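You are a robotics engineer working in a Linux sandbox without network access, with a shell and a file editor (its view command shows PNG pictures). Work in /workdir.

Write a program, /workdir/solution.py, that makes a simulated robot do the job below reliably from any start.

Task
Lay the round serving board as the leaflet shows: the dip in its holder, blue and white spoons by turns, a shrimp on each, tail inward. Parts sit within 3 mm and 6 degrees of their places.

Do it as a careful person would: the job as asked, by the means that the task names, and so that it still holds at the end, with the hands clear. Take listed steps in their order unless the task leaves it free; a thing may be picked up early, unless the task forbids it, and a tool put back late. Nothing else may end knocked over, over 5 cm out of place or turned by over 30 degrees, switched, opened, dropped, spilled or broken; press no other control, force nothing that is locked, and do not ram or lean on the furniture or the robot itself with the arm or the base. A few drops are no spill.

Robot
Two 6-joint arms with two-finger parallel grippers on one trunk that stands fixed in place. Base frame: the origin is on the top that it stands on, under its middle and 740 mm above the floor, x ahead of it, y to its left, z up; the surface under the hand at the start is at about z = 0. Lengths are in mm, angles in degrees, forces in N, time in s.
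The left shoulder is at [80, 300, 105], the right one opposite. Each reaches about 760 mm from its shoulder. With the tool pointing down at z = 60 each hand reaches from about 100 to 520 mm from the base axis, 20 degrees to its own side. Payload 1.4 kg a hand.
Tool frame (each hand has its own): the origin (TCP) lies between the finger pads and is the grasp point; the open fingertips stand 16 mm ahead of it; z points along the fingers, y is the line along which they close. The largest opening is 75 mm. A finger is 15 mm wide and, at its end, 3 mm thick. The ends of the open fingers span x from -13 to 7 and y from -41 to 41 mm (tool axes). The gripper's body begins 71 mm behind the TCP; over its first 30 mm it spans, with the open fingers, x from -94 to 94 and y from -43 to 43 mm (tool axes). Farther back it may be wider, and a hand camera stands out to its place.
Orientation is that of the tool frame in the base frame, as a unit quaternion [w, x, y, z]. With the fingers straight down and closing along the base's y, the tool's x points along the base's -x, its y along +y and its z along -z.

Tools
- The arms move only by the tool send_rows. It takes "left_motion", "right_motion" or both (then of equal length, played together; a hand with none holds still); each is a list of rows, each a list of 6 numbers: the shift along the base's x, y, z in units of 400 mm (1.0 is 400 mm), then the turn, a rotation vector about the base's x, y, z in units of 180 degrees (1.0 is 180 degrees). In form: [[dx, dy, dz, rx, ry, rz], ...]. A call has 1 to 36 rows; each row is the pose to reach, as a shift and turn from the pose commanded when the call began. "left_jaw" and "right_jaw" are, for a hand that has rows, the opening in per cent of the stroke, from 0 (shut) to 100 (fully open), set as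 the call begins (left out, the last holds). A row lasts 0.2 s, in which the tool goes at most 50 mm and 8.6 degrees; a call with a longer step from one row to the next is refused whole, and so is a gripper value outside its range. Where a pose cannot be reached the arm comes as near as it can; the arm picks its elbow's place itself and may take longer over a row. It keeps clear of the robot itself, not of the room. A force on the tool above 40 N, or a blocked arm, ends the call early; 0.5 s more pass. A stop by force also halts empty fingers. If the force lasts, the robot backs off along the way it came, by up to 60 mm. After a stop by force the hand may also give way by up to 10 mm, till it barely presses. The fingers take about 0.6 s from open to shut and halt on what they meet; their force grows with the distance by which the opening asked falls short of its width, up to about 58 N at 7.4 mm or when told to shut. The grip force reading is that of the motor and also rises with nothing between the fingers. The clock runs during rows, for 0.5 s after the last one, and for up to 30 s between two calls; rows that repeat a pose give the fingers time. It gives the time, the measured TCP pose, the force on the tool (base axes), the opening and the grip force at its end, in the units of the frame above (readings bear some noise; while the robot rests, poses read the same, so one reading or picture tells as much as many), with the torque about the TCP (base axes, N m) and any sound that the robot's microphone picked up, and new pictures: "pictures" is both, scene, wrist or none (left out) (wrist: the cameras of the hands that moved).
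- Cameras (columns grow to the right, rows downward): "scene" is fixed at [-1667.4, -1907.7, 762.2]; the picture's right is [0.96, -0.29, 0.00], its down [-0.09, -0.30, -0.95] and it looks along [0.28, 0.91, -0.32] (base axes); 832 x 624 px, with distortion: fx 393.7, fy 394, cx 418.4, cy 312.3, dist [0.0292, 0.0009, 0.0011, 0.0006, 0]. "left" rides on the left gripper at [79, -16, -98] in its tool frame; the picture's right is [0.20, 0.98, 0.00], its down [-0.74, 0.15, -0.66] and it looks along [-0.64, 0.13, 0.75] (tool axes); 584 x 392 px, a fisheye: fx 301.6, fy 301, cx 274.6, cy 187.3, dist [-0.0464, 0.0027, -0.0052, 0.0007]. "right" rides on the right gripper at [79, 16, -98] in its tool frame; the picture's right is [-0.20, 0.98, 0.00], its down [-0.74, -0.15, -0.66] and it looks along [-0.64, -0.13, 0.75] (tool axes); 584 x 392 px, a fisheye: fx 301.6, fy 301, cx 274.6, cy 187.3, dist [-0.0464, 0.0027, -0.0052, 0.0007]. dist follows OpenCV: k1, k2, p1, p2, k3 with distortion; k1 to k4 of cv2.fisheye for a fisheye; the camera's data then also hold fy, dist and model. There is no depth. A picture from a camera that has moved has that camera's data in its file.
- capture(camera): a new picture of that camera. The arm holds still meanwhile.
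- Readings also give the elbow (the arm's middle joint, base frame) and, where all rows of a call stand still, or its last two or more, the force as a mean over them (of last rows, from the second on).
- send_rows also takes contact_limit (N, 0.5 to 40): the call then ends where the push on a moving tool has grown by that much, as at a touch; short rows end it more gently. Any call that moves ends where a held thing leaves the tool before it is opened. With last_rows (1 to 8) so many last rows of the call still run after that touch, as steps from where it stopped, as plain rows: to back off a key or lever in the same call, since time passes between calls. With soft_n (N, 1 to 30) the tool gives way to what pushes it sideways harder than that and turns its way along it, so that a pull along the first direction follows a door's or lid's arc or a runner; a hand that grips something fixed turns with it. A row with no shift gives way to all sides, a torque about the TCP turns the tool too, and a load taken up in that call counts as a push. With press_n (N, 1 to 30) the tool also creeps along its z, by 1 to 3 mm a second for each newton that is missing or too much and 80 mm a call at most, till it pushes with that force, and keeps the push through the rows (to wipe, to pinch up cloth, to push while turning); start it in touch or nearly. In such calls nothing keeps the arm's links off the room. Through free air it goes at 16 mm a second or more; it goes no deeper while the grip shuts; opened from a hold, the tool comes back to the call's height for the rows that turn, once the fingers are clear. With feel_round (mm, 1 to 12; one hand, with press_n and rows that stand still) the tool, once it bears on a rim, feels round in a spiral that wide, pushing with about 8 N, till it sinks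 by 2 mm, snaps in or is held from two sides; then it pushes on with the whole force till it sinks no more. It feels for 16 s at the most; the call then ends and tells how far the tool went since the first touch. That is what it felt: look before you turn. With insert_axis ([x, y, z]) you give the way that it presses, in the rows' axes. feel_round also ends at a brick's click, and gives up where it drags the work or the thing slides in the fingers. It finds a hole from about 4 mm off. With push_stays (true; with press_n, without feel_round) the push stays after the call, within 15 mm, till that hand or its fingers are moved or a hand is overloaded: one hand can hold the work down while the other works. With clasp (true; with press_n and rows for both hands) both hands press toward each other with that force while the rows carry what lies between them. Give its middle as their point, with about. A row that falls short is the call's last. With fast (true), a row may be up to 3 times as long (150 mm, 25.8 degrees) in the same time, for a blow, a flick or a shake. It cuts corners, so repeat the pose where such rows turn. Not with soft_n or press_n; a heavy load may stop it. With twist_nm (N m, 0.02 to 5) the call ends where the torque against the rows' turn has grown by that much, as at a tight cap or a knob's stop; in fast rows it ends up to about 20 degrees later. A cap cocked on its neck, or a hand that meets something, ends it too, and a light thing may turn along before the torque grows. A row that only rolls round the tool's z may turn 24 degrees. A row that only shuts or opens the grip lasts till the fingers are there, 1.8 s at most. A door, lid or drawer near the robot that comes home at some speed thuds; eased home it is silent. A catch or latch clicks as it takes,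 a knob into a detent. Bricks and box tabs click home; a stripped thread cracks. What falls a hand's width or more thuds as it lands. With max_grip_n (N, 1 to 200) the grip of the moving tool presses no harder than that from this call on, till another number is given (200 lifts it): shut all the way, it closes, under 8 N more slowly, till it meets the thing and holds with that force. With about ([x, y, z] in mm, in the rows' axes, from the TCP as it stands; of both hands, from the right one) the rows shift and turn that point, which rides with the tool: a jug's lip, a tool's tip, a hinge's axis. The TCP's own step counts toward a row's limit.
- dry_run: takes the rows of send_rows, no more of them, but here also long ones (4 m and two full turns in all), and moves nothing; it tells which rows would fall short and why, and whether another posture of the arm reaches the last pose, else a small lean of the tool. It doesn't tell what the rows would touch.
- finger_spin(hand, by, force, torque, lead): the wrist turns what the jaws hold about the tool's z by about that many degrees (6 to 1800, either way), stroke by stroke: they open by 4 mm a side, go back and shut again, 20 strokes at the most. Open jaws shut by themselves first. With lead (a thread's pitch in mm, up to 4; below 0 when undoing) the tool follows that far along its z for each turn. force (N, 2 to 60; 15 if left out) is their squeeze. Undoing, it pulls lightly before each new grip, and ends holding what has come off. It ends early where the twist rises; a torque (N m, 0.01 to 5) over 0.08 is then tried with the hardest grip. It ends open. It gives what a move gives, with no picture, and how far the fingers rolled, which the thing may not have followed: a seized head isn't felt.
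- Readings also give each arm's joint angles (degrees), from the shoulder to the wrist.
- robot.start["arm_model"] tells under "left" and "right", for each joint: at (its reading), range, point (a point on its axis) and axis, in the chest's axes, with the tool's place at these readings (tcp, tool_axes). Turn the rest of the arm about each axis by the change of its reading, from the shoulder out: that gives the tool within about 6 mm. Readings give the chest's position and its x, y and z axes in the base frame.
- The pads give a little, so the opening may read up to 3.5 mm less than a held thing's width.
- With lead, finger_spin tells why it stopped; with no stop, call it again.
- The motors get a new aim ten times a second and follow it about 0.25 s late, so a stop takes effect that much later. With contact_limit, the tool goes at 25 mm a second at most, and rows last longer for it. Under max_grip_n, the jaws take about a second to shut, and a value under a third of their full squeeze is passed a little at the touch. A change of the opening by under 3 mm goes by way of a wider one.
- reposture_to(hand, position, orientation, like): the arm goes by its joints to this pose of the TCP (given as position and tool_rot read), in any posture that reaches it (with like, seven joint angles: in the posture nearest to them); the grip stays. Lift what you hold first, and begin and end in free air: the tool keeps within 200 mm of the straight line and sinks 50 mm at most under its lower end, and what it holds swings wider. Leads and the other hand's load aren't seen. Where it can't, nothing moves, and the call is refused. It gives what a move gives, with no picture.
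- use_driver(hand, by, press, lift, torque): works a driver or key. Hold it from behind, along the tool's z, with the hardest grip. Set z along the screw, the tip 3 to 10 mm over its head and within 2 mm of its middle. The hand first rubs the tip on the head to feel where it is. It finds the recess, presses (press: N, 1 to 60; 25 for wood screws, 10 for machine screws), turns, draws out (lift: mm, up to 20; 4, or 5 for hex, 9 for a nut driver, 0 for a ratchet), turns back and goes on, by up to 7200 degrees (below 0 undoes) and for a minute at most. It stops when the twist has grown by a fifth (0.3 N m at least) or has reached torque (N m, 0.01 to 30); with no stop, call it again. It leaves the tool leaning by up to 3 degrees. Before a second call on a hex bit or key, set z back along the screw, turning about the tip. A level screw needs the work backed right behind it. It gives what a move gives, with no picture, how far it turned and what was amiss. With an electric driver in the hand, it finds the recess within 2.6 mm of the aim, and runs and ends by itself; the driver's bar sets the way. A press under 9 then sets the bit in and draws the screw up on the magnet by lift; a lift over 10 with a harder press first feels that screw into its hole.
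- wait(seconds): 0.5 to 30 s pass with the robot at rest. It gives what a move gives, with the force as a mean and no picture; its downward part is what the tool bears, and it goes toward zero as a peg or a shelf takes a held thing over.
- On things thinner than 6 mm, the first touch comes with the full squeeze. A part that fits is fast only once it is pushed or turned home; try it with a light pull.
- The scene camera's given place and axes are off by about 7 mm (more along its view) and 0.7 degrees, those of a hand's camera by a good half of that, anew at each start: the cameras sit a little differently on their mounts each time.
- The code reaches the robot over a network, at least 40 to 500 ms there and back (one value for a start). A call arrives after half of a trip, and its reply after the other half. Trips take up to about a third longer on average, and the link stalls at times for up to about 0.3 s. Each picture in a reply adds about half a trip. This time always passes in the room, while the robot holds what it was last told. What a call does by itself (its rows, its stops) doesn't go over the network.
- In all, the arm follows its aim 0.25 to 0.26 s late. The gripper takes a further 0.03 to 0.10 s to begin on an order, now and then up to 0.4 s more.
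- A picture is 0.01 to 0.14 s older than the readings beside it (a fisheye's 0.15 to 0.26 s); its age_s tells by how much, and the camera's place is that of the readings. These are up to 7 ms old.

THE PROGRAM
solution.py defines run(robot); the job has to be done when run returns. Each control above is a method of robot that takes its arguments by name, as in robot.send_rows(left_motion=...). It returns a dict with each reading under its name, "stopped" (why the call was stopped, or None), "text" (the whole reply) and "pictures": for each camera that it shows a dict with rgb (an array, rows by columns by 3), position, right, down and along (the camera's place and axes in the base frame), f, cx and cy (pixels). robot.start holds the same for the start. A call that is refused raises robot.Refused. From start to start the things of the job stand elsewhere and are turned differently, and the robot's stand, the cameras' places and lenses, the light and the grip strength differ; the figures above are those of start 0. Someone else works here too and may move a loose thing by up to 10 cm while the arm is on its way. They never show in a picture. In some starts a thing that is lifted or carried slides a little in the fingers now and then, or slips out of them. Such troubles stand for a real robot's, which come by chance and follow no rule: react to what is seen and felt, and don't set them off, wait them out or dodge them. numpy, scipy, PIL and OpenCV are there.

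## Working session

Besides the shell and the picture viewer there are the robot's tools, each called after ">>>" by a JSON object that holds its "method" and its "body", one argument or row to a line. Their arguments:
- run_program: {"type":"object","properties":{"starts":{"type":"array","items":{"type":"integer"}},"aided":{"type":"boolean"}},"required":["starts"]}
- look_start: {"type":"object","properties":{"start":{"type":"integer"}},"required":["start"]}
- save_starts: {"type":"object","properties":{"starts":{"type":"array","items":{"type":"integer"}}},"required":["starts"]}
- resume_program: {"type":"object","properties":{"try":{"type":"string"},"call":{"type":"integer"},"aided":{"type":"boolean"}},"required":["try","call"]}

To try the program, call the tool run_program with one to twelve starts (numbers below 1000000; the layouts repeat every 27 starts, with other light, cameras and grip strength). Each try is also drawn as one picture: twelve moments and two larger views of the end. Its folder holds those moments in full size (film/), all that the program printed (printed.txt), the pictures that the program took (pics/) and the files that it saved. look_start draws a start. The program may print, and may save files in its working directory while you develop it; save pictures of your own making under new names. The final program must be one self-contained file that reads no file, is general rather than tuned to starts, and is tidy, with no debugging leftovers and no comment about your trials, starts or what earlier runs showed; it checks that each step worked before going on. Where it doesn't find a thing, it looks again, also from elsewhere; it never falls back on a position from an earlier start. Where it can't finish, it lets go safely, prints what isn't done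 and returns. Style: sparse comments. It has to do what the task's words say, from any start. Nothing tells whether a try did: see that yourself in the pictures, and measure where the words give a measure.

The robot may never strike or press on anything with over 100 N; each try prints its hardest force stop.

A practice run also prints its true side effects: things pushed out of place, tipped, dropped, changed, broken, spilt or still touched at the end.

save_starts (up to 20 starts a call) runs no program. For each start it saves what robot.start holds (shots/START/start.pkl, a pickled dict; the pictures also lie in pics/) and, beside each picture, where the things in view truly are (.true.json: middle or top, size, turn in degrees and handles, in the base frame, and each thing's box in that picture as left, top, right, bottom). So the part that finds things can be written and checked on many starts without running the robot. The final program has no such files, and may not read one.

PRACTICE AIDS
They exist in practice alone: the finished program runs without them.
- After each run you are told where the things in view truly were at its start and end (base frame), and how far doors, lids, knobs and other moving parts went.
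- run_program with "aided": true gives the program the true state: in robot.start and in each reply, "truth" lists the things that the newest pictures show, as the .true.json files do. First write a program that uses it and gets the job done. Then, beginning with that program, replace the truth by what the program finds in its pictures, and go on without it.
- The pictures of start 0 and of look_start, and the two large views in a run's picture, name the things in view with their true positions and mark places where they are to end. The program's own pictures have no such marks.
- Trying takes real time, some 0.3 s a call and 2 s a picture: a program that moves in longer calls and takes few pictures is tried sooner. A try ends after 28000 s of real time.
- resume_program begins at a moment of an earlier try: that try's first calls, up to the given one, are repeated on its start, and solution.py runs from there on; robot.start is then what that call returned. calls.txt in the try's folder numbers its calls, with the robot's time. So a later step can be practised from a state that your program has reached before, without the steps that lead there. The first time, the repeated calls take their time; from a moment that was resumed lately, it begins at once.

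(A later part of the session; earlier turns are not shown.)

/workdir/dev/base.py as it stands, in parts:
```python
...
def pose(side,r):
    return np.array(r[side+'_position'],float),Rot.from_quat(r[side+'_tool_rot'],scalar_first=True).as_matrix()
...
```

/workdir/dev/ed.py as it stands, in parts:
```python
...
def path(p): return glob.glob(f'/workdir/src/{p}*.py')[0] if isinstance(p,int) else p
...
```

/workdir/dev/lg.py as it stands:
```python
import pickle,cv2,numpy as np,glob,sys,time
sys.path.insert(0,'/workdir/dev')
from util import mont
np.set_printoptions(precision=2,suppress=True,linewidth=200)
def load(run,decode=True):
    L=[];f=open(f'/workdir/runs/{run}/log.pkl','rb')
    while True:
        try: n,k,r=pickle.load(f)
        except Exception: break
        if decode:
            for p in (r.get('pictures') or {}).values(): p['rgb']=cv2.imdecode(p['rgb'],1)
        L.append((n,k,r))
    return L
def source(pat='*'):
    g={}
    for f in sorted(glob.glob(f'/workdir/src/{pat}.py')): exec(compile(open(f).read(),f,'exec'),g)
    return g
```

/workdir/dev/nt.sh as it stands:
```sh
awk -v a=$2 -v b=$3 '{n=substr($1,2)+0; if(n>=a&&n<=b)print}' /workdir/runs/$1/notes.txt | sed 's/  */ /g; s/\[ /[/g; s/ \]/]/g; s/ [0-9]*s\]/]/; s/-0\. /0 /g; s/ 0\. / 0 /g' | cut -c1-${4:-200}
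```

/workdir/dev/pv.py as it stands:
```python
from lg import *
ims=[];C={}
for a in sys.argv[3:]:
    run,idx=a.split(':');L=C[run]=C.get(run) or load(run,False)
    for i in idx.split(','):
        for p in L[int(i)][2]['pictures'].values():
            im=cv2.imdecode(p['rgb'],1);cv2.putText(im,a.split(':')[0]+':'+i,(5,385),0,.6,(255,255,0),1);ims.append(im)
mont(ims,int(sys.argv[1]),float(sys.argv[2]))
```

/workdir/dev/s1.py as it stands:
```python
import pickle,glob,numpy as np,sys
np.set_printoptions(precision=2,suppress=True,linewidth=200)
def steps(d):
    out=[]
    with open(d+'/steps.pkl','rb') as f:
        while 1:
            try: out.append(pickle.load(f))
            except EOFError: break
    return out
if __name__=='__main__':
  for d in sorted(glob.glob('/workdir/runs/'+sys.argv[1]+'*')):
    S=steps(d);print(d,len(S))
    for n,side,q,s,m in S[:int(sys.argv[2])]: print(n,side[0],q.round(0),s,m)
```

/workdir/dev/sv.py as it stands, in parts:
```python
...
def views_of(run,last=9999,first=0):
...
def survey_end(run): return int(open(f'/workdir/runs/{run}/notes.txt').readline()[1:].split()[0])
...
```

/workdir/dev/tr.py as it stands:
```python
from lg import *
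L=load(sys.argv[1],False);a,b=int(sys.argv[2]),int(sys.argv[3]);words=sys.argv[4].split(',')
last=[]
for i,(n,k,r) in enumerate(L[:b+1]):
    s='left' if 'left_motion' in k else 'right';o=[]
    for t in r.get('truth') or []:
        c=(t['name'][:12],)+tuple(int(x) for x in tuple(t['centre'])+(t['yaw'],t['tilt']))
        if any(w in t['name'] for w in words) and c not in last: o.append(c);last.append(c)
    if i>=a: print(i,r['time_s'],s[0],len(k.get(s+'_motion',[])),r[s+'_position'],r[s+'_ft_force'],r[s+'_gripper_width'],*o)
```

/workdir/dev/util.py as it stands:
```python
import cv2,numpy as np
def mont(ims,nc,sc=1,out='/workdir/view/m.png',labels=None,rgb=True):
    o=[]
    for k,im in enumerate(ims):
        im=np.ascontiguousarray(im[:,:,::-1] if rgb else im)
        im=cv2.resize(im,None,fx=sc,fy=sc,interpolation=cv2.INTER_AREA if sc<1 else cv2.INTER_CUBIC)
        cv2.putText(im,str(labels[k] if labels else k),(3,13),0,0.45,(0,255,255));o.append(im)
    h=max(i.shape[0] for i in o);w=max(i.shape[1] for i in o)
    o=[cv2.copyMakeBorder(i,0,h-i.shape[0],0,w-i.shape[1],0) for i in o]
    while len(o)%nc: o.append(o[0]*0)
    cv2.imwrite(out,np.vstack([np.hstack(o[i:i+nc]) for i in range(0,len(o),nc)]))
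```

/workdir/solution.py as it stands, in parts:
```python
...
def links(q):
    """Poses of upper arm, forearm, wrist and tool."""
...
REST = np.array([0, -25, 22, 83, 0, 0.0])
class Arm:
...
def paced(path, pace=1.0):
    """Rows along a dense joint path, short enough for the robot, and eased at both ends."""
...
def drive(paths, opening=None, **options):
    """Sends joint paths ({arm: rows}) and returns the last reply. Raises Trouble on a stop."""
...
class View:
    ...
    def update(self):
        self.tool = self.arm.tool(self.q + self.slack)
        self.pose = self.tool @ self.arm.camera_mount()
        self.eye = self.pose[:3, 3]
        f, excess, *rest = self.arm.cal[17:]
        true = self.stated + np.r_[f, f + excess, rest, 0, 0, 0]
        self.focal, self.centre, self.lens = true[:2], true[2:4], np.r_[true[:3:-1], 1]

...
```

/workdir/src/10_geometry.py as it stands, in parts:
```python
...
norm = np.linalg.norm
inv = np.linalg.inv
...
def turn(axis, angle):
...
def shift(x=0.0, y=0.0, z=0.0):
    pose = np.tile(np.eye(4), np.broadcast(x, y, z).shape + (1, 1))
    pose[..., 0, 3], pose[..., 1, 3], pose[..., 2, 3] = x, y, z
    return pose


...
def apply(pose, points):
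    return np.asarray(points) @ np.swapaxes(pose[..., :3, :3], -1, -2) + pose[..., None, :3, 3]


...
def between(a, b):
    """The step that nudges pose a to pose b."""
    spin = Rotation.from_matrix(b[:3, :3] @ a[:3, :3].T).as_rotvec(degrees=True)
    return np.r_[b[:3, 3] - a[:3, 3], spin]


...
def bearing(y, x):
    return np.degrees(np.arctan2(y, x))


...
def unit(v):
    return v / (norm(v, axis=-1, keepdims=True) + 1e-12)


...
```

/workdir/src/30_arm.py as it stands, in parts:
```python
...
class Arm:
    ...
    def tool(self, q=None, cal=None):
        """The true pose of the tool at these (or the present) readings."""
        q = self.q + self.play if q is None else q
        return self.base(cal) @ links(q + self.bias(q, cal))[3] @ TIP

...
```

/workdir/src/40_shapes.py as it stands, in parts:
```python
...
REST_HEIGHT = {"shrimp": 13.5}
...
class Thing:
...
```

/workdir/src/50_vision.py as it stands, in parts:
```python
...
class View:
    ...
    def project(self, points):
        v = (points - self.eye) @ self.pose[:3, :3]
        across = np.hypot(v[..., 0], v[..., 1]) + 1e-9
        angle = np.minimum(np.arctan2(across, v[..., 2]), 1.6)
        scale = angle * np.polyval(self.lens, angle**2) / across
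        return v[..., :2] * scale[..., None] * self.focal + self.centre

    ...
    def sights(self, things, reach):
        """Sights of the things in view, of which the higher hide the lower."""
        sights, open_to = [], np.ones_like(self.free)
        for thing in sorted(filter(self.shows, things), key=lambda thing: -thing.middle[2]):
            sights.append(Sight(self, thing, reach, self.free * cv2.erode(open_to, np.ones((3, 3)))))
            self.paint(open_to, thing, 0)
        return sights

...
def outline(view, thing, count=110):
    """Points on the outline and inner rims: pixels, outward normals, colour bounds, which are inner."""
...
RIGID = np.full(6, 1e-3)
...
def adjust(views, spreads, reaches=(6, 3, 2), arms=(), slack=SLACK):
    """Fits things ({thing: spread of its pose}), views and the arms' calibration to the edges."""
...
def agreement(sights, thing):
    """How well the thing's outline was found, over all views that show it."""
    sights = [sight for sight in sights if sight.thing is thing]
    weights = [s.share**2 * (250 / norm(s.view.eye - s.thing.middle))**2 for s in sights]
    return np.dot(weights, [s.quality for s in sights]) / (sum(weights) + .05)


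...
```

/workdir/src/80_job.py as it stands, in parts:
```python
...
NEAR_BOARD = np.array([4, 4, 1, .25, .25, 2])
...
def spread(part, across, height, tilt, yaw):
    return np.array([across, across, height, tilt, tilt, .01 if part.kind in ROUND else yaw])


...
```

View /workdir/view/m.png

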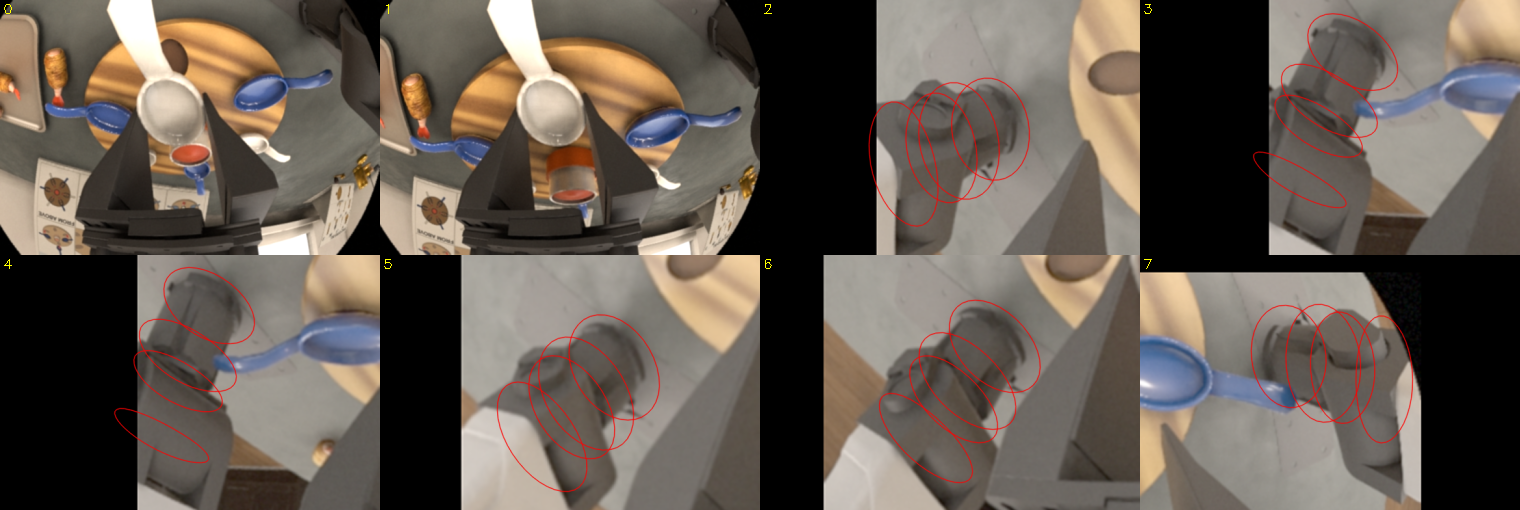

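```bash
cd /workdir/dev; sh nt.sh 017_start7 270 296 | grep -E "gauge|set" | cut -d']' -f1,3-; cat > b8.py <<'E'
from sv import *
S,V,L=views_of('017_start7',314,260)
print([l for l in open('../runs/017_start7/notes.txt') if ' board' in l][0])
for i in(272,274,290,296,310,312):
    B=Thing('board',shift(272.8,-374.4)@turn(2,33.41));p=B.pose
    s=adjust([V[i]],{B:NEAR_BOARD},(8,4,2,2),slack=RIGID);print(i,agreement(s,B),between(p,B.pose))
E
python b8.py
```

```text
[270] | err [-3.8 0.9 2.] yaw 0.4 true tilt 0 z [58.0, 93.0]
[272] 0.27 [-0.6 -0.8 -0.1 0 0.5 0.4] | err [-3.3 -1.7 -1.6] yaw -0.8 true tilt 1 z [79.0, 114.0]
[274] 0.1 [-1. 0.3 -0.2 0 0.1 1.9] | err [-1.3 -1.1 -1.2] yaw -1.9 true tilt 1 z [29.0, 64.0]
[276] 0.09 [0.1 -0.4 -0.3 0.1 0.1 -0.] | err [-1. -1.3 -1.3] yaw -2.4 true tilt 2 z [26.0, 62.0]
[278] 0.02 [-1. 2.8 -1.6 -0.1 0.1 -2.4] | err [-0.5 -3.8 0.2] yaw 0.2 true tilt 3 z [22.0, 59.0]
[280] 0.03 [1. -0.7 -1.7 -0.2 0.2 -0.1] | err [-2.1 -3.6 0.7] yaw 0.5 true tilt 2 z [23.0, 60.0]
[282] 0.06 [1.2 -0.2 -1.9 -0.2 0.2 -0.3] | err [-2.1 -1.5 2.3] yaw 1.2 true tilt 5 z [18.0, 62.0]
[284] 0.04 [-0.4 0 -2.3 -0.2 0.2 -0.1] | err [-2.3 -1.6 2.] yaw 1.0 true tilt 4 z [21.0, 63.0]
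[286] 0.04 [-0.6 0.6 -2. -0.2 0.2 0.2] | err [-1.7 -2.9 1.5] yaw 0.5 true tilt 4 z [17.0, 60.0]
[288] 0.04 [-0.4 -0.3 -2. -0.2 0.2 -0.2] | err [-1.3 -1.6 1.7] yaw 0.8 true tilt 4 z [17.0, 60.0]
[290] 0.05 [0.7 0.2 -2. -0.2 0.2 -0.1] | err [-1.8 -2.8 1.5] yaw 0.9 true tilt 4 z [17.0, 60.0]
[292] 0.06 [0.2 -0.5 -2. -0.2 0.2 0.] | err [-1.8 -2.4 1.7] yaw 0.8 true tilt 4 z [17.0, 60.0]
[296] | err [-1.6 1.4 1.7] yaw -0.4 true tilt 0 z [17.0, 51.0]
[45 113s]    board [ 272.8 -374.4   -0. ] 33.41 est-true [-0.4  3.4 -1.1] yaw 0.4 tilt 0.1/0 z [0.0, 23.0]

272 0.157117899167198 [0. 0. 0. 0. 0. 0.]
274 0.06029229535039132 [0. 0. 0. 0. 0. 0.]
290 0.07031187430624614 [0. 0. 0. 0. 0. 0.]
296 0.1711322230652875 [0. 0. 0. 0. 0. 0.]
310 0.18055465477349994 [0. 0. 0. 0. 0. 0.]
312 0.07287116588615129 [0. 0. 0. 0. 0. 0.]
```

```bash
cd /workdir/dev; cat >> sv.py <<'E'
def overlay(v,things,reach=4,gain=1.2,zoom=1,centre=None):
    im=np.clip(v.rgb*gain,0,255).astype(np.uint8);c=np.array([292,196.]) if centre is None else v.project(centre);M=np.array([[zoom,0,292-zoom*c[0]],[0,zoom,196-zoom*c[1]]]);im=cv2.warpAffine(im,M,(584,392),flags=cv2.INTER_CUBIC)
    for t in things:
        for p in outline(v,t)[1]: cv2.circle(im,np.round((p*zoom+M[:,2])*8).astype(int),8,(255,0,0),-1,cv2.LINE_AA,3)
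    for s in v.sights(things,reach):
        if s.count:
            for p in s.edges: cv2.circle(im,np.round((p*zoom+M[:,2])*8).astype(int),8,(0,255,0),-1,cv2.LINE_AA,3)
    return im
E
cat > b8.py <<'E'
from sv import *
S,V,L=views_of('017_start7',314,130)
B=Thing('board',shift(272.8,-374.4)@turn(2,33.41))
mont([overlay(V[i],[B],8) for i in(171,272,310)],3,.85)
print([V[i].q for i in (171,272,310)],S.arms[1].cal)
E
python b8.py
```

```text
[array([-16.16, -14.59,  33.78,  76.6 ,  -0.44,  11.66]), array([  9.47, -11.45,  29.35,  74.05, -17.42,  96.44]), array([-36.55, -17.79,  33.77,  72.72,   4.03, -70.64])] [ 0.15  0.46  0.04 -0.24  2.29 -0.27  0.21  0.02 -0.02 -0.17  0.37  0.09 -4.5  -3.62 -0.72 -0.04 -0.85 -0.19 -0.24  0.7   0.08  0.  ]
```

View /workdir/view/m.png

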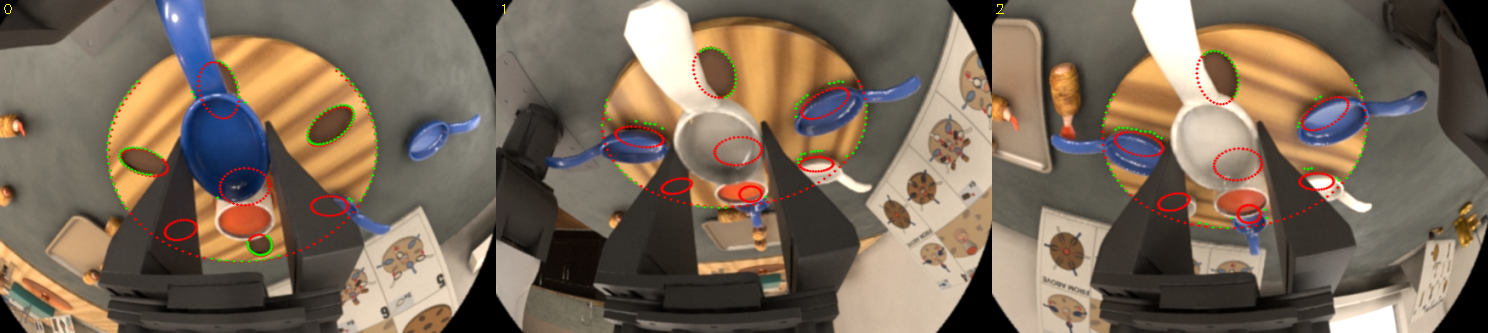

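```bash
cd /workdir/dev; sh nt.sh 017_start3 290 317 | grep -v -E "locate|inspect" | cut -c1-190; grep -h -A1 "plan shrimp" ../runs/017_start[03]/notes.txt | grep fetch | cut -c1-50 | tr '\n' ' '; python tr.py 017_start3 311 317 zzz; python pv.py 3 0.8 017_start3:301,311,317
```

```text
[290] plan shrimp [257.8 -14.3 16.6] seat 4 [1.1 inf]
[290] fetch left [0 0 -8.] [-56.1 25.9 4.2 55.7 5.5 -43.9]
[294] miss 25 [-1. -0.3 0.5 -0.1 -0.3 -0.5]
[296] miss 0 [-0.7 -0.8 1.8 -0.2 -0.3 -0.1]
[298] miss 0 [-0.4 -0.7 2. -0.1 -0.4 -0.3]
[300] miss 0 [0.1 -0.4 1.4 0 -0.5 0.5]
[302] closed 25.6 0.85 [0.1 0.1 1.5 0 -0.6 0.] est-true [6.6 0.7 -0.1] yaw -0.1 tilt 0.1/0 z [4.0, 33.0]
[304] gauge 25.6 0.81 0.87 [0.2 0.2 -0.3 -1.7 0.1 0.4] | err [-1.1 -1.2 -1.] yaw -0.6 true tilt 0 z [62.0, 91.0]
[304] deliver 4 [287.1 138.8 40.] [-38.8 5.3 26. 56.3 -6.2 57.2]
[306] gauge 25.6 0.83 0.83 [0.1 -0.2 -0.1 -0.2 2.2 0.6] 0.24 [0.1 -0.4 -0.3 -0.2 0.1 -0.] | err [-1.1 0.2 -0.9] yaw -0.0 true tilt 0 z [86.0, 116.0]
[308] gauge 25.6 0.72 0.74 [0. 0.1 0.4 -0.2 0.9 0.2] 0.28 [0.1 -0.1 -0.1 -0.1 0.1 -0.1] | err [-0.2 -0.1 -0.9] yaw 0.0 true tilt 0 z [39.0, 68.0]
[308] miss [1.3 0.6 -11.6 0 0 -0.]
[310] gauge 25.6 0.72 0.75 [0.2 0 -0.2 0.3 2.1 0.7] 0.29 [-0.3 -0.4 -0.3 -0.1 0.1 0.1] | err [-0.3 -0.2 -0.7] yaw -0.2 true tilt 1 z [32.0, 62.0]
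[310] miss [-0.5 0.7 -5.6 -0.6 -0.4 0.2]
[312] gauge 25.6 0.71 0.75 [0. -0.1 -1.4 1.3 1.5 0.2] 0.28 [0.4 -0.1 -0.2 -0.1 0.1 -0.1] | err [-0.6 -0.2 -1.5] yaw -0.0 true tilt 2 z [27.0, 58.0]
[312] miss [-0.4 0.6 -0.7 -1.1 -1.1 0.]
[317] set 2 [1.2 -0.1 0 0.3 0.1 -0.] | err [2.5 -0.8 -64.4] yaw -0.0 true tilt 1 z [90.0, 120.0]
[317] plan shrimp [241. -132.7 16.6] seat 5 [1.3 inf]
[317] fetch left [0. 0 -16.] [-67.6 40.5 -18.9 53.5 1.2 -3.8]
[324 721s]  fetch right [180.   0.  -0.] [  4.5 -2 [352 772s]  fetch right [180.   0. -16.] [ -9.8  - [379 811s]  fetch right [-0.  0. -8.] [-25.6  11.9 [416 868s]  fetch right [-0.  0. -8.] [-40.4  -9.1 [290 516s]  fetch left [-0.  0. -8.] [-56.1  25.9  [317 562s]  fetch left [  0.   0. -16.] [-67.6  40 [362 621s]  fetch left [180.   0. -16.] [-74.7  41 [406 687s]  fetch left [180.   0.  -0.] [-83.5  22 [414 716s]  fetch left [180.   0.  -0.] [-83.4  22 [424 758s]  fetch left [180.   0.  -0.] [-83.4  22 [435 804s]  fetch left [180.   0.  -0.] [-83.4  22 [461 856s]  fetch left [180.   0. -16.] [-47.5  48 [484 896s]  fetch right [ -0.   0. -24.] [ 23.3  4 [506 939s]  fetch left [-0.  0. -8.] [-40.8  42.1  311 550.0 l 3 [284.1, 143.4, 48.7] [2.2, -1.9, 0.0] 25.6
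312 550.8 l 1 [284.0, 143.0, 48.7] [-0.3, -0.7, 0.2] 25.6
313 552.2 l 2 [283.6, 143.6, 48.7] [0.2, -0.1, 0.4] 28.2
314 553.5 l 3 [283.5, 144.4, 54.8] [-0.4, 0.2, -0.8] 28.2
315 559.1 l 1 [283.3, 144.3, 54.9] [0.8, 0.6, -0.4] 28.8
316 561.3 l 8 [282.8, 145.1, 112.2] [0.9, -0.7, -0.3] 28.8
317 562.1 l 1 [282.8, 145.1, 112.2] [0.1, -1.4, -0.9] 28.8
```

View /workdir/view/m.png

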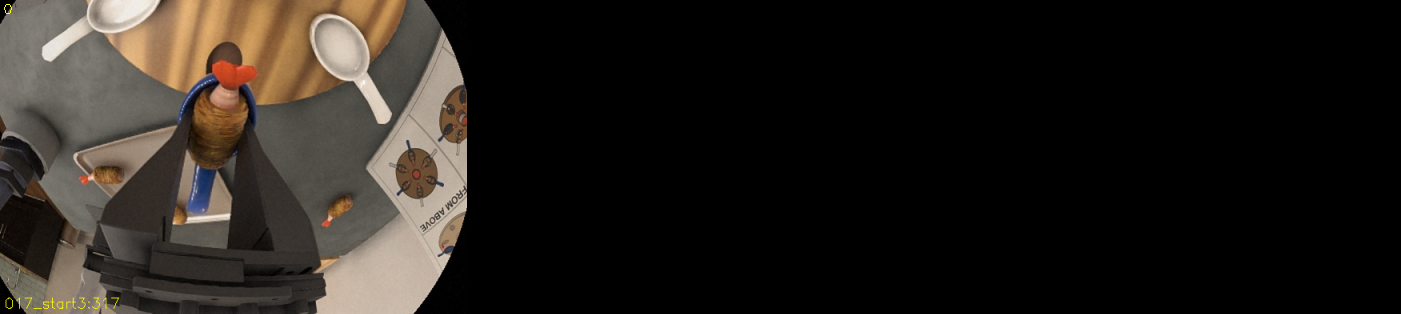

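```bash
cd /workdir/dev; head -c 1500 leaf.py; ls -t ../view | head -30; cat > l3.py <<'E'
from sv import *
S,V,L=views_of('017_start8',262,255)
ims=[]
for i in(256,258,262):
    v=V[i];P=shift(588.5-3,93+3)@turn(2,-8)@shift(-96.5);u=unit(np.array([184,0,265.]))
    a,b=np.meshgrid(np.arange(10,-215,-.2),np.arange(130,0,-.2));pts=apply(P,(b[...,None]*u+a[...,None]*np.array([0,1,0])).reshape(-1,3)).reshape(a.shape+(3,))
    im=cv2.remap(cv2.imdecode(L[i][2]['pictures']['left']['rgb'],1),v.project(pts).astype(np.float32),None,cv2.INTER_LANCZOS4);ims.append(np.clip(im*1.9,0,255).astype(np.uint8))
mont(ims[:2],1,1)
E
python l3.py
```

```text
from base import *;from util import *
L=pickle.load(open('../runs/005_start0/log.pkl','rb'))
cs={2:(232/.9,69/.9),3:((755-526)/.9,33/.9),5:(234/.9,(386-353)/.9),4:((1275-1052)/.9,13/.9)}
ims=[]
for i,c in cs.items():
    pic=L[i][1]['pictures']['right'];C=Cam(pic);v=C.ray(c)
    a=rad(-4);n=rz(a)@np.array([-0.81,0,0.59]);e1=rz(a)@np.array([0,-1,0.]);e2=np.cross(e1,n)
    X0=C.p+v*((np.array([602,10,133])-C.p)@n)/(v@n)
    g=np.linspace(-45,45,750);X=X0+g[None,:,None]*e1+g[:,None,None]*e2
    uv=C.proj(X).astype(np.float32)
    ims.append(np.clip(cv2.remap(pic['rgb'],uv[...,0],uv[...,1],cv2.INTER_LANCZOS4)*1.7,0,255).astype(np.uint8))
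im=L[9][1]['pictures']['right']['rgb'][30:210,160:400]
d=pickle.load(open('../shots/3/start.pkl','rb'))['pictures']['left']['rgb'][0:110,80:320]
mont(ims[:2]+[cv2.resize(im,None,fx=3.1,fy=3.1,interpolation=cv2.INTER_CUBIC),cv2.resize(d,None,fx=3.1,fy=3.1,interpolation=cv2.INTER_CUBIC)],2)
m.png
lay2.png
lay1.png
```

View /workdir/view/m.png

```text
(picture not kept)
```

```bash
cd /workdir/dev; sh nt.sh 017_start3 407 445 | grep locate | cut -c1-120; sh nt.sh 017_start3 507 510 | grep locate;  cat >> sv.py <<'E'
KIND={'board':'board','blue tasting':'blue spoon','white tasting':'white spoon','shrimp':'shrimp','holder':'holder','dip cup':'dip'}
def kind_of(t): return next((v for k,v in KIND.items() if k in t['name']),None)
def true_thing(t):
    k=kind_of(t);z=t['foot_top_z'][0]+REST_HEIGHT.get(k,0)
    return Thing(k,shift(*t['centre'][:2],z)@turn(2,t['yaw'])@shift({'shrimp':14.5,'blue spoon':-25.5,'white spoon':-25.5}.get(k,0)))
def gauge_of(run,L):
    """true frame -> my frame, from the survey's notes"""
    import re
    T=[true_thing(t) for n,k,r in L[:survey_end(run)] for t in r['truth'] if kind_of(t)];A=[];B=[]
    for l in open(f'/workdir/runs/{run}/notes.txt'):
        m=re.match(r'\[\d+ \d+s\]    ([a-z ]+) \[([^\]]*)\]',l)
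        if m:
            p=np.array(m[2].split(),float)[:2];c=[t.pose[:2,3] for t in T if t.kind==m[1]]
            if c: A.append(min(c,key=lambda x:norm(x-p)));B.append(p)
    M=cv2.estimateAffinePartial2D(np.array(A),np.array(B),ransacReprojThreshold=4)[0];c=np.mean(A,0)
    return shift(*(M@np.r_[c,1]))@turn(2,bearing(M[1,0],M[0,0]))@shift(*-c)
def nearest_true(v,kind,W):
    T=[true_thing(t) for t in v.truth if kind_of(t)==kind]
    for t in T: t.pose=W@t.pose
    return min(T,key=lambda t:norm(t.pose[:3,3]-v.tool[:3,3]))
E
cat > b8.py <<'E'
from sv import *
S,V,L=views_of('017_start3',510,405);W=gauge_of('017_start3',L);ims=[]
for i in(408,417,428,441,443,509):
    if i not in V: continue
    t=nearest_true(V[i],'shrimp',W);s=adjust([V[i]],{t:spread(t,3,.5,.2,3)},(6,3,2),slack=RIGID);print(i,agreement(s,t));ims.append(overlay(V[i],[t],3,1.2,2.2,t.middle))
mont(ims,3,.7)
E
python b8.py
```

```text
[408] locate 0.11 [0. 0 0. 0 0. 0.] est-true [5.5 -0.5 -0.3] yaw 0.4 tilt 0.0/0 z [4.0, 33.0]
[417] locate 0.1 [0. 0 0. 0 0. 0.] est-true [6.1 -0.5 -2.1] yaw 0.1 tilt 0.0/0 z [4.0, 33.0]
[428] locate 0.07 [0. 0 0. 0 0. 0.] est-true [6.2 -1.1 -2.1] yaw 0.1 tilt 0.0/0 z [4.0, 33.0]
[438] locate 0.82 [-0.2 -1.5 0.6 0 0. 0.1] est-true [5.6 -1.9 -0.9] yaw 0.3 tilt 0.0/0 z [4.0, 33.0]
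[440] locate 0.81 [0 -0.1 0.1 0 0. 0.2] est-true [5.6 -2. -0.8] yaw 0.5 tilt 0.0/0 z [4.0, 33.0]
[442] locate 0.62 [-0.1 -0.2 0 0. 0 -0.2] est-true [5.4 -2. -0.8] yaw 0.3 tilt 0.0/0 z [4.0, 33.0]
[509] locate 0.17 [0. 0 0. 0 0. 0.] est-true [6. 0.3 0.5] yaw -0.6 tilt 0.0/0 z [0.0, 29.0]
408 0.2839369531522137
417 0.3344779069497054
428 0.39535879445498506
509 0.5145299082732618
```

View /workdir/view/m.png

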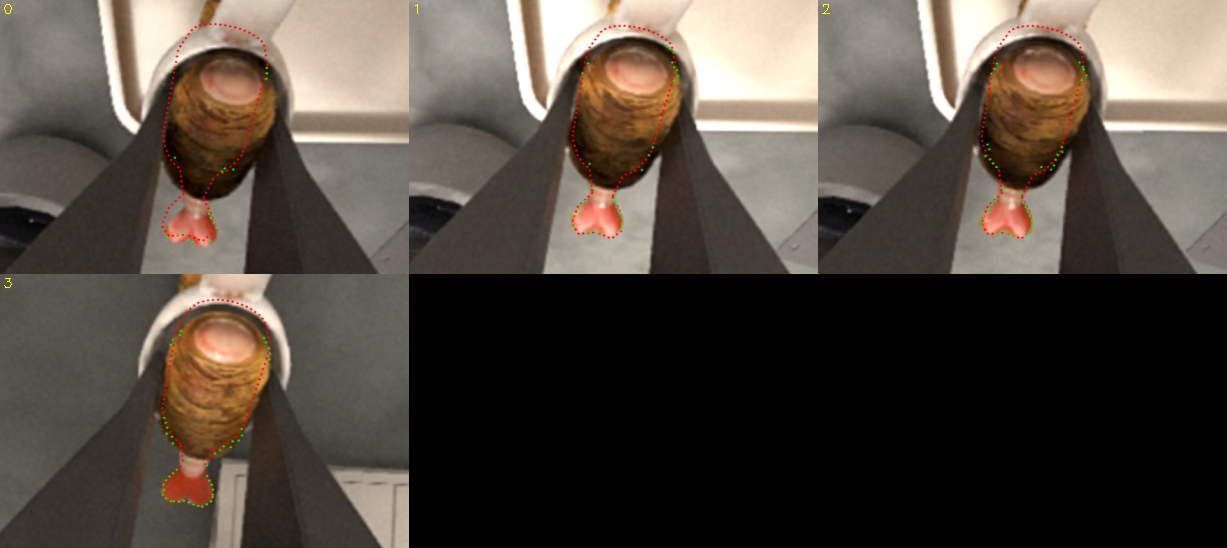

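```bash
cd /workdir/dev; cat > b8.py <<'E'
from sv import *
ims=[]
for run,I in(('017_start7',(209,211,213,215,264,266)),('017_start8',(275,277)),('017_start3',(227,))):
  S,V,L=views_of(run,max(I),min(I));W=gauge_of(run,L)
  for i in I:
    if i not in V: continue
    k=min(('blue spoon','white spoon'),key=lambda k:min([norm(t['centre']-V[i].tool[:3,3]) for t in V[i].truth if kind_of(t)==k],default=999))
    t=nearest_true(V[i],k,W);p=t.pose;s=adjust([V[i]],{t:spread(t,3,.3,.2,3)},(6,3,2),slack=RIGID);print(i,agreement(s,t),between(np.eye(4),inv(p)@t.pose));ims.append(overlay(V[i],[t],3,1.5,norm(V[i].eye-t.middle)/48,t.middle))
mont(ims,3,.8)
E
python b8.py
```

```text
209 0.9352862086837632 [ 0.19  0.54  0.05 -0.03 -0.04 -0.08]
211 0.8983314005099138 [ 1.47  0.72  0.01 -0.01 -0.05 -0.07]
213 0.7069857965615266 [ 0.85  0.55 -0.06  0.03 -0.16  0.22]
215 0.7994156848261195 [ 2.53 -0.01  0.03  0.   -0.05 -0.04]
264 0.9803433001460624 [-1.08  0.18  0.1  -0.    0.07 -0.18]
266 0.8907589784791343 [-1.27  0.41  0.18 -0.    0.11 -0.12]
275 0.947224999929315 [-4.3   0.73  0.19  0.02  0.13 -0.2 ]
277 0.2257596210818141 [-0.  0.  0.  0.  0.  0.]
227 0.9620497373342521 [-1.2  -0.57  0.09  0.    0.04  0.64]
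```

View /workdir/view/m.png

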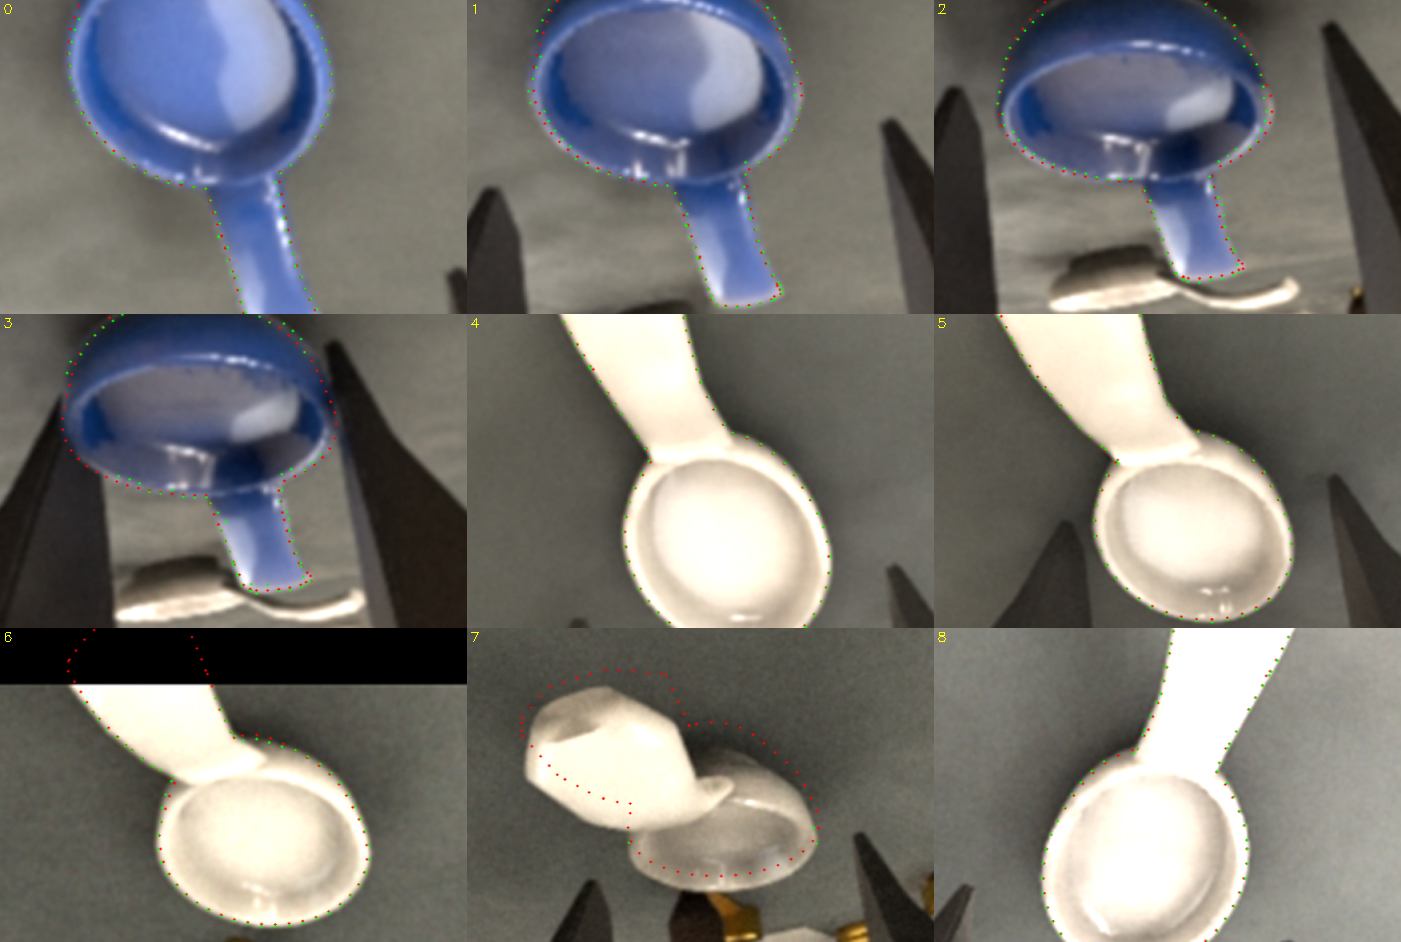

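```bash
cd /workdir/dev; cat > s5.py <<'E'
from s1 import *
import re
D=[]
for d in sorted(sum([glob.glob('/workdir/runs/%s*'%a) for a in sys.argv[1:]],[])):
    M={}
    for l in open(d+'/notes.txt'):
        m=re.match(r'\[(\d+) \d+s\]   miss (\d+ )?\[([^\]]*)\]',l)
        if m: M[int(m[1])]=(m[2],np.array(m[3].split(),float))
    for n,side,q,s,m in steps(d):
        if n+1 in M and (M[n+1][0] or M[n+1][1][2]<-5): D.append((q,s,m))
Q,S,Mv=np.array(D).transpose(1,0,2);print(len(D))
for j in range(6):
    print('j%d'%(j+1),end=' ')
    for lo,hi in((0,.05),(.05,.12),(.12,.22),(.22,.35),(.35,.6),(.6,1),(1,9)):
        k=(abs(S[:,j])>=lo)&(abs(S[:,j])<hi)
        if k.sum()>1: print('%.2f>%.2f~%.2f(%d)'%(abs(S[k,j]).mean(),(Mv[k,j]*np.sign(S[k,j])).mean(),(Mv[k,j]-S[k,j]).std() if lo==0 else ((Mv[k,j]-S[k,j])*np.sign(S[k,j])).std(),k.sum()),end='  ')
    print()
E
python s5.py 015 016 017
```

```text
Traceback (most recent call last):
  File "/workdir/dev/s5.py", line 9, in <module>
    for n,side,q,s,m in steps(d):
                        ~~~~~^^^
  File "/workdir/dev/s1.py", line 5, in steps
    with open(d+'/steps.pkl','rb') as f:
         ~~~~^^^^^^^^^^^^^^^^^^^^^
FileNotFoundError: [Errno 2] No such file or directory: '/workdir/runs/015_start0/steps.pkl'
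```

```bash
cd /workdir/dev; python s5.py 016 017; cat ../runs/017*/notes.txt | grep -A1 "miss 25" | grep -c locate; python - <<'E'
import re,glob,numpy as np
np.set_printoptions(precision=2,suppress=True)
A={'25':[],'0':[],'put':[]}
for f in glob.glob('../runs/017*/notes.txt'):
    seen=set()
    for l in open(f):
        if ' fetch' in l: seen=set()
        m=re.match(r'\[(\d+) \d+s\]   miss (\d+)? ?\[([^\]]*)\]',l)
        if m and (m[2] or 'put') not in seen: seen.add(m[2] or 'put');A[m[2] or 'put'].append(np.array(m[3].split(),float))
for k,v in A.items(): v=np.array(v);print(k,len(v),np.median(v,0),v.std(0),np.percentile(np.hypot(v[:,0],v[:,1]),[50,90]))
E
```

```text
204
j1 0.01>-0.03~0.10(186)  0.07>-0.02~0.08(18)  
j2 0.03>-0.01~0.06(8)  0.07>0.09~0.21(9)  0.18>-0.00~0.07(8)  0.28>0.09~0.16(26)  0.44>0.33~0.19(19)  0.90>0.17~0.31(38)  1.56>0.96~0.88(96)  
j3 0.01>-0.04~0.21(84)  0.09>-0.02~0.28(113)  0.14>-0.27~0.70(7)  
j4 0.02>-0.00~0.11(11)  0.08>-0.04~0.14(14)  0.18>0.14~0.30(16)  0.30>0.10~0.23(34)  0.46>0.24~0.33(97)  0.72>0.38~0.41(22)  1.17>-0.34~0.62(10)  
j5 0.02>0.01~0.07(73)  0.08>0.03~0.07(52)  0.16>0.05~0.09(17)  0.26>0.11~0.11(27)  0.43>0.21~0.19(27)  0.69>0.28~0.26(8)  
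j6 0.02>0.01~0.07(118)  0.07>0.03~0.08(48)  0.17>0.14~0.13(17)  0.27>0.24~0.11(7)  0.45>0.27~0.10(10)  1.34>1.05~0.14(4)  
48
25 43 [ 0.3  0.2  0.3  0.  -0.2  0. ] [0.95 1.47 2.22 0.23 0.2  0.38] [1.24 2.58]
0 43 [ 0.   0.1  0.4  0.  -0.2  0. ] [1.03 1.17 5.45 0.34 0.22 0.25] [1.27 2.38]
put 42 [ 0.75 -0.5  -8.3  -0.1  -0.2   0.  ] [1.26 1.34 4.17 0.44 0.78 0.41] [1.46 3.09]
```

```bash
cd /workdir; cat > dev/ex10.py <<'E'

def note(*a): pass
def run(robot):
    import pickle
    arms=[Arm(robot,s) for s in('left','right')];out=[];rng=np.random.default_rng(1)
    drive({a:paced(np.linspace(a.aim,REST,40)) for a in arms})
    for P in([-25,22,83,0,0],[-25,45,35,15,40],[5,0,70,-20,-60],[30,-30,70,10,20],[48,-52,60,0,0]):
        drive({a:paced(np.linspace(a.aim,np.r_[95*a.sign,P],40)) for a in arms})
        for i in range(50):
            paths={};rec=[]
            for a in arms:
                away=a.q-np.r_[95*a.sign,P]
                A=rng.uniform(0,1.7,6)*np.where(rng.random(6)<.5+away/4,-1,1)*(rng.random(6)<[.3,.8,.3,.8,.8,.8])*(1+.4*np.eye(6)[1]);kind=rng.integers(1,4,6)
                paths[a]=a.q+A*(np.arange(3)[:,None]<kind);rec.append((a,a.q.copy(),a.aim-a.q,A,kind))
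            drive(paths)
            out+=[(q,lead,A,kind,a.q-q) for a,q,lead,A,kind in rec]
        pickle.dump(out,open('pulse.pkl','wb'))
E
cat src/[1-3]0*.py dev/ex10.py > solution.py; python - <<'E'
import sys;sys.path.insert(0,'dev')
from lg import *
G=source('[1-3]0*');globals().update(G)
for P in([-25,22,83,0,0],[-25,45,35,15,40],[5,0,70,-20,-60],[30,-30,70,10,20],[48,-52,60,0,0]): print(links(np.r_[95,P])[3][:3,3]+(60,300,105))
E
```

```text
[ 47.07 447.78 172.72]
[-32.92 554.82 111.31]
[123.81 634.11 190.88]
[-21.76 733.1  158.51]
[ 11.69 852.2  134.77]
```

>>> {"method": "run_program", "body": {
  "starts": [0,3,10],
  "aided": true
}}

```text
start 0: the program ran to its end; ended at 319 s after 256 calls; force stops 0; side effects: none; picture: runs/018_start0/film.png
truly, at the start (base frame, mm): round serving board middle [237.0, -57.0, 12.0], turned -82.0 degrees; blue tasting spoon middle [164.0, 173.0, 17.0], turned 151.0 degrees; baked kataifi shrimp middle [216.0, -312.0, 18.0], turned -82.0 degrees; white tasting spoon middle [185.0, 345.0, 17.0], turned -95.0 degrees; baked kataifi shrimp middle [223.0, -408.0, 18.0], turned -91.0 degrees; blue tasting spoon middle [293.0, 178.0, 17.0], turned 81.0 degrees; baked kataifi shrimp middle [324.0, -337.0, 18.0], turned -175.0 degrees; white tasting spoon middle [275.0, 347.0, 17.0], turned 74.0 degrees; baked kataifi shrimp middle [305.0, -608.0, 14.0], turned 46.0 degrees; blue tasting spoon middle [370.0, 199.0, 17.0], turned 94.0 degrees; baked kataifi shrimp middle [463.0, -434.0, 14.0], turned 117.0 degrees; white tasting spoon middle [474.0, 331.0, 17.0], turned 179.0 degrees; baked kataifi shrimp middle [339.0, -402.0, 18.0], turned -90.0 degrees; copper dip holder middle [445.0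, 160.0, 14.0], turned -90.0 degrees; pepper dip cup middle [436.0, -187.0, 21.0], turned -168.0 degrees; aluminium oven tray middle [278.0, -358.0, 6.0], turned -87.0 degrees
truly, at the end (base frame, mm): round serving board middle [237.0, -57.0, 12.0], turned -82.0 degrees; blue tasting spoon middle [164.0, 173.0, 17.0], turned 151.0 degrees; baked kataifi shrimp middle [216.0, -312.0, 18.0], turned -82.0 degrees; white tasting spoon middle [185.0, 345.0, 17.0], turned -95.0 degrees; baked kataifi shrimp middle [223.0, -408.0, 18.0], turned -91.0 degrees; blue tasting spoon middle [293.0, 178.0, 17.0], turned 81.0 degrees; baked kataifi shrimp middle [324.0, -337.0, 18.0], turned -175.0 degrees; white tasting spoon middle [275.0, 347.0, 17.0], turned 74.0 degrees; blue tasting spoon middle [370.0, 199.0, 17.0], turned 94.0 degrees; baked kataifi shrimp middle [463.0, -434.0, 14.0], turned 117.0 degrees; white tasting spoon middle [474.0, 331.0, 17.0], turned 179.0 degrees; baked kataifi shrimp middle [339.0, -402.0, 18.0], turned -90.0 degrees; copper dip holder middle [445.0, 160.0, 14.0], turned -90.0 degrees; pepper dip cup middle [436.0, -187.0, 21.0], turned -168.0 degrees; spacer sleeve middle [85.0, -885.0, 31.0], turned -90.0 degrees; spacer sleeve middle [125.0, -830.0, 31.0], turned -90.0 degrees

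start 3: the program ran to its end; ended at 323 s after 256 calls; force stops 0; side effects: none; picture: runs/018_start3/film.png
truly, at the start (base frame, mm): round serving board middle [288.0, 236.0, 12.0], turned -95.0 degrees; blue tasting spoon middle [167.0, 519.0, 17.0], turned -105.0 degrees; baked kataifi shrimp middle [123.0, -50.0, 18.0], turned 12.0 degrees; white tasting spoon middle [162.0, 739.0, 17.0], turned 25.0 degrees; baked kataifi shrimp middle [162.0, -158.0, 18.0], turned 50.0 degrees; blue tasting spoon middle [263.0, 462.0, 17.0], turned 86.0 degrees; baked kataifi shrimp middle [239.0, -12.0, 18.0], turned -10.0 degrees; white tasting spoon middle [249.0, 600.0, 17.0], turned 88.0 degrees; baked kataifi shrimp middle [229.0, -121.0, 18.0], turned -62.0 degrees; blue tasting spoon middle [417.0, 478.0, 17.0], turned 113.0 degrees; baked kataifi shrimp middle [397.0, -77.0, 14.0], turned 123.0 degrees; white tasting spoon middle [343.0, 638.0, 17.0], turned -86.0 degrees; baked kataifi shrimp middle [505.0, -87.0, 14.0], turned 80.0 degrees; copper dip holder middle [579.0, 513.0, 14.0], turned -26.0 degrees; pepper dip cup middle [430.0, 50.0, 21.0], turned 1.0 degrees; leaflet middle [599.0, 230.0, 133.0], turned -90.0 degrees
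truly, at the end (base frame, mm): round serving board middle [288.0, 236.0, 12.0], turned -95.0 degrees; blue tasting spoon middle [167.0, 519.0, 17.0], turned -105.0 degrees; baked kataifi shrimp middle [123.0, -50.0, 18.0], turned 12.0 degrees; white tasting spoon middle [162.0, 739.0, 17.0], turned 25.0 degrees; baked kataifi shrimp middle [162.0, -158.0, 18.0], turned 50.0 degrees; blue tasting spoon middle [263.0, 462.0, 17.0], turned 86.0 degrees; baked kataifi shrimp middle [239.0, -12.0, 18.0], turned -10.0 degrees; white tasting spoon middle [249.0, 600.0, 17.0], turned 88.0 degrees; baked kataifi shrimp middle [229.0, -121.0, 18.0], turned -62.0 degrees; blue tasting spoon middle [417.0, 478.0, 17.0], turned 113.0 degrees; baked kataifi shrimp middle [397.0, -77.0, 14.0], turned 123.0 degrees; white tasting spoon middle [343.0, 638.0, 17.0], turned -86.0 degrees; baked kataifi shrimp middle [505.0, -87.0, 14.0], turned 80.0 degrees; copper dip holder middle [579.0, 513.0, 14.0], turned -26.0 degrees; pepper dip cup middle [430.0, 50.0, 21.0], turned 1.0 degrees; brass nozzle middle [85.0, -860.0, 28.0], turned -90.0 degrees

start 10: the program ran to its end; ended at 386 s after 256 calls; force stops 0; side effects: none; picture: runs/018_start10/film.png
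truly, at the start (base frame, mm): round serving board middle [292.0, 20.0, 12.0], turned 60.0 degrees; blue tasting spoon middle [202.0, 303.0, 17.0], turned 82.0 degrees; baked kataifi shrimp middle [211.0, -239.0, 18.0], turned -86.0 degrees; white tasting spoon middle [181.0, 539.0, 17.0], turned 164.0 degrees; baked kataifi shrimp middle [212.0, -335.0, 18.0], turned -95.0 degrees; blue tasting spoon middle [281.0, 305.0, 17.0], turned 94.0 degrees; baked kataifi shrimp middle [285.0, -230.0, 18.0], turned -124.0 degrees; white tasting spoon middle [302.0, 451.0, 17.0], turned 83.0 degrees; baked kataifi shrimp middle [268.0, -336.0, 18.0], turned -88.0 degrees; blue tasting spoon middle [361.0, 302.0, 17.0], turned 93.0 degrees; baked kataifi shrimp middle [428.0, -304.0, 14.0], turned 87.0 degrees; white tasting spoon middle [423.0, 478.0, 17.0], turned -6.0 degrees; baked kataifi shrimp middle [411.0, -431.0, 14.0], turned -15.0 degrees; copper dip holder middle [493.0, 347.0, 14.0], turned -66.0 degrees; pepper dip cup middle [531.0, -249.0, 21.0], turned 74.0 degrees; aluminium oven tray middle [270.0, -288.0, 6.0], turned -91.0 degrees
truly, at the end (base frame, mm): round serving board middle [292.0, 20.0, 12.0], turned 60.0 degrees; blue tasting spoon middle [202.0, 303.0, 17.0], turned 82.0 degrees; baked kataifi shrimp middle [211.0, -239.0, 18.0], turned -86.0 degrees; white tasting spoon middle [181.0, 539.0, 17.0], turned 164.0 degrees; baked kataifi shrimp middle [212.0, -335.0, 18.0], turned -95.0 degrees; blue tasting spoon middle [281.0, 305.0, 17.0], turned 94.0 degrees; white tasting spoon middle [302.0, 451.0, 17.0], turned 83.0 degrees; baked kataifi shrimp middle [268.0, -336.0, 18.0], turned -88.0 degrees; blue tasting spoon middle [361.0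, 302.0, 17.0], turned 93.0 degrees; white tasting spoon middle [423.0, 478.0, 17.0], turned -6.0 degrees; copper dip holder middle [493.0, 347.0, 14.0], turned -66.0 degrees; spacer sleeve middle [85.0, -785.0, 31.0], turned -90.0 degrees; black drive hub middle [95.0, -925.0, 7.0], turned -90.0 degrees; brass nozzle middle [85.0, -1060.0, 28.0], turned -90.0 degrees; spacer sleeve middle [125.0, -730.0, 31.0], turned -90.0 degrees; brass barrel middle [300.0, 860.0, 50.0], turned -90.0 degrees
```

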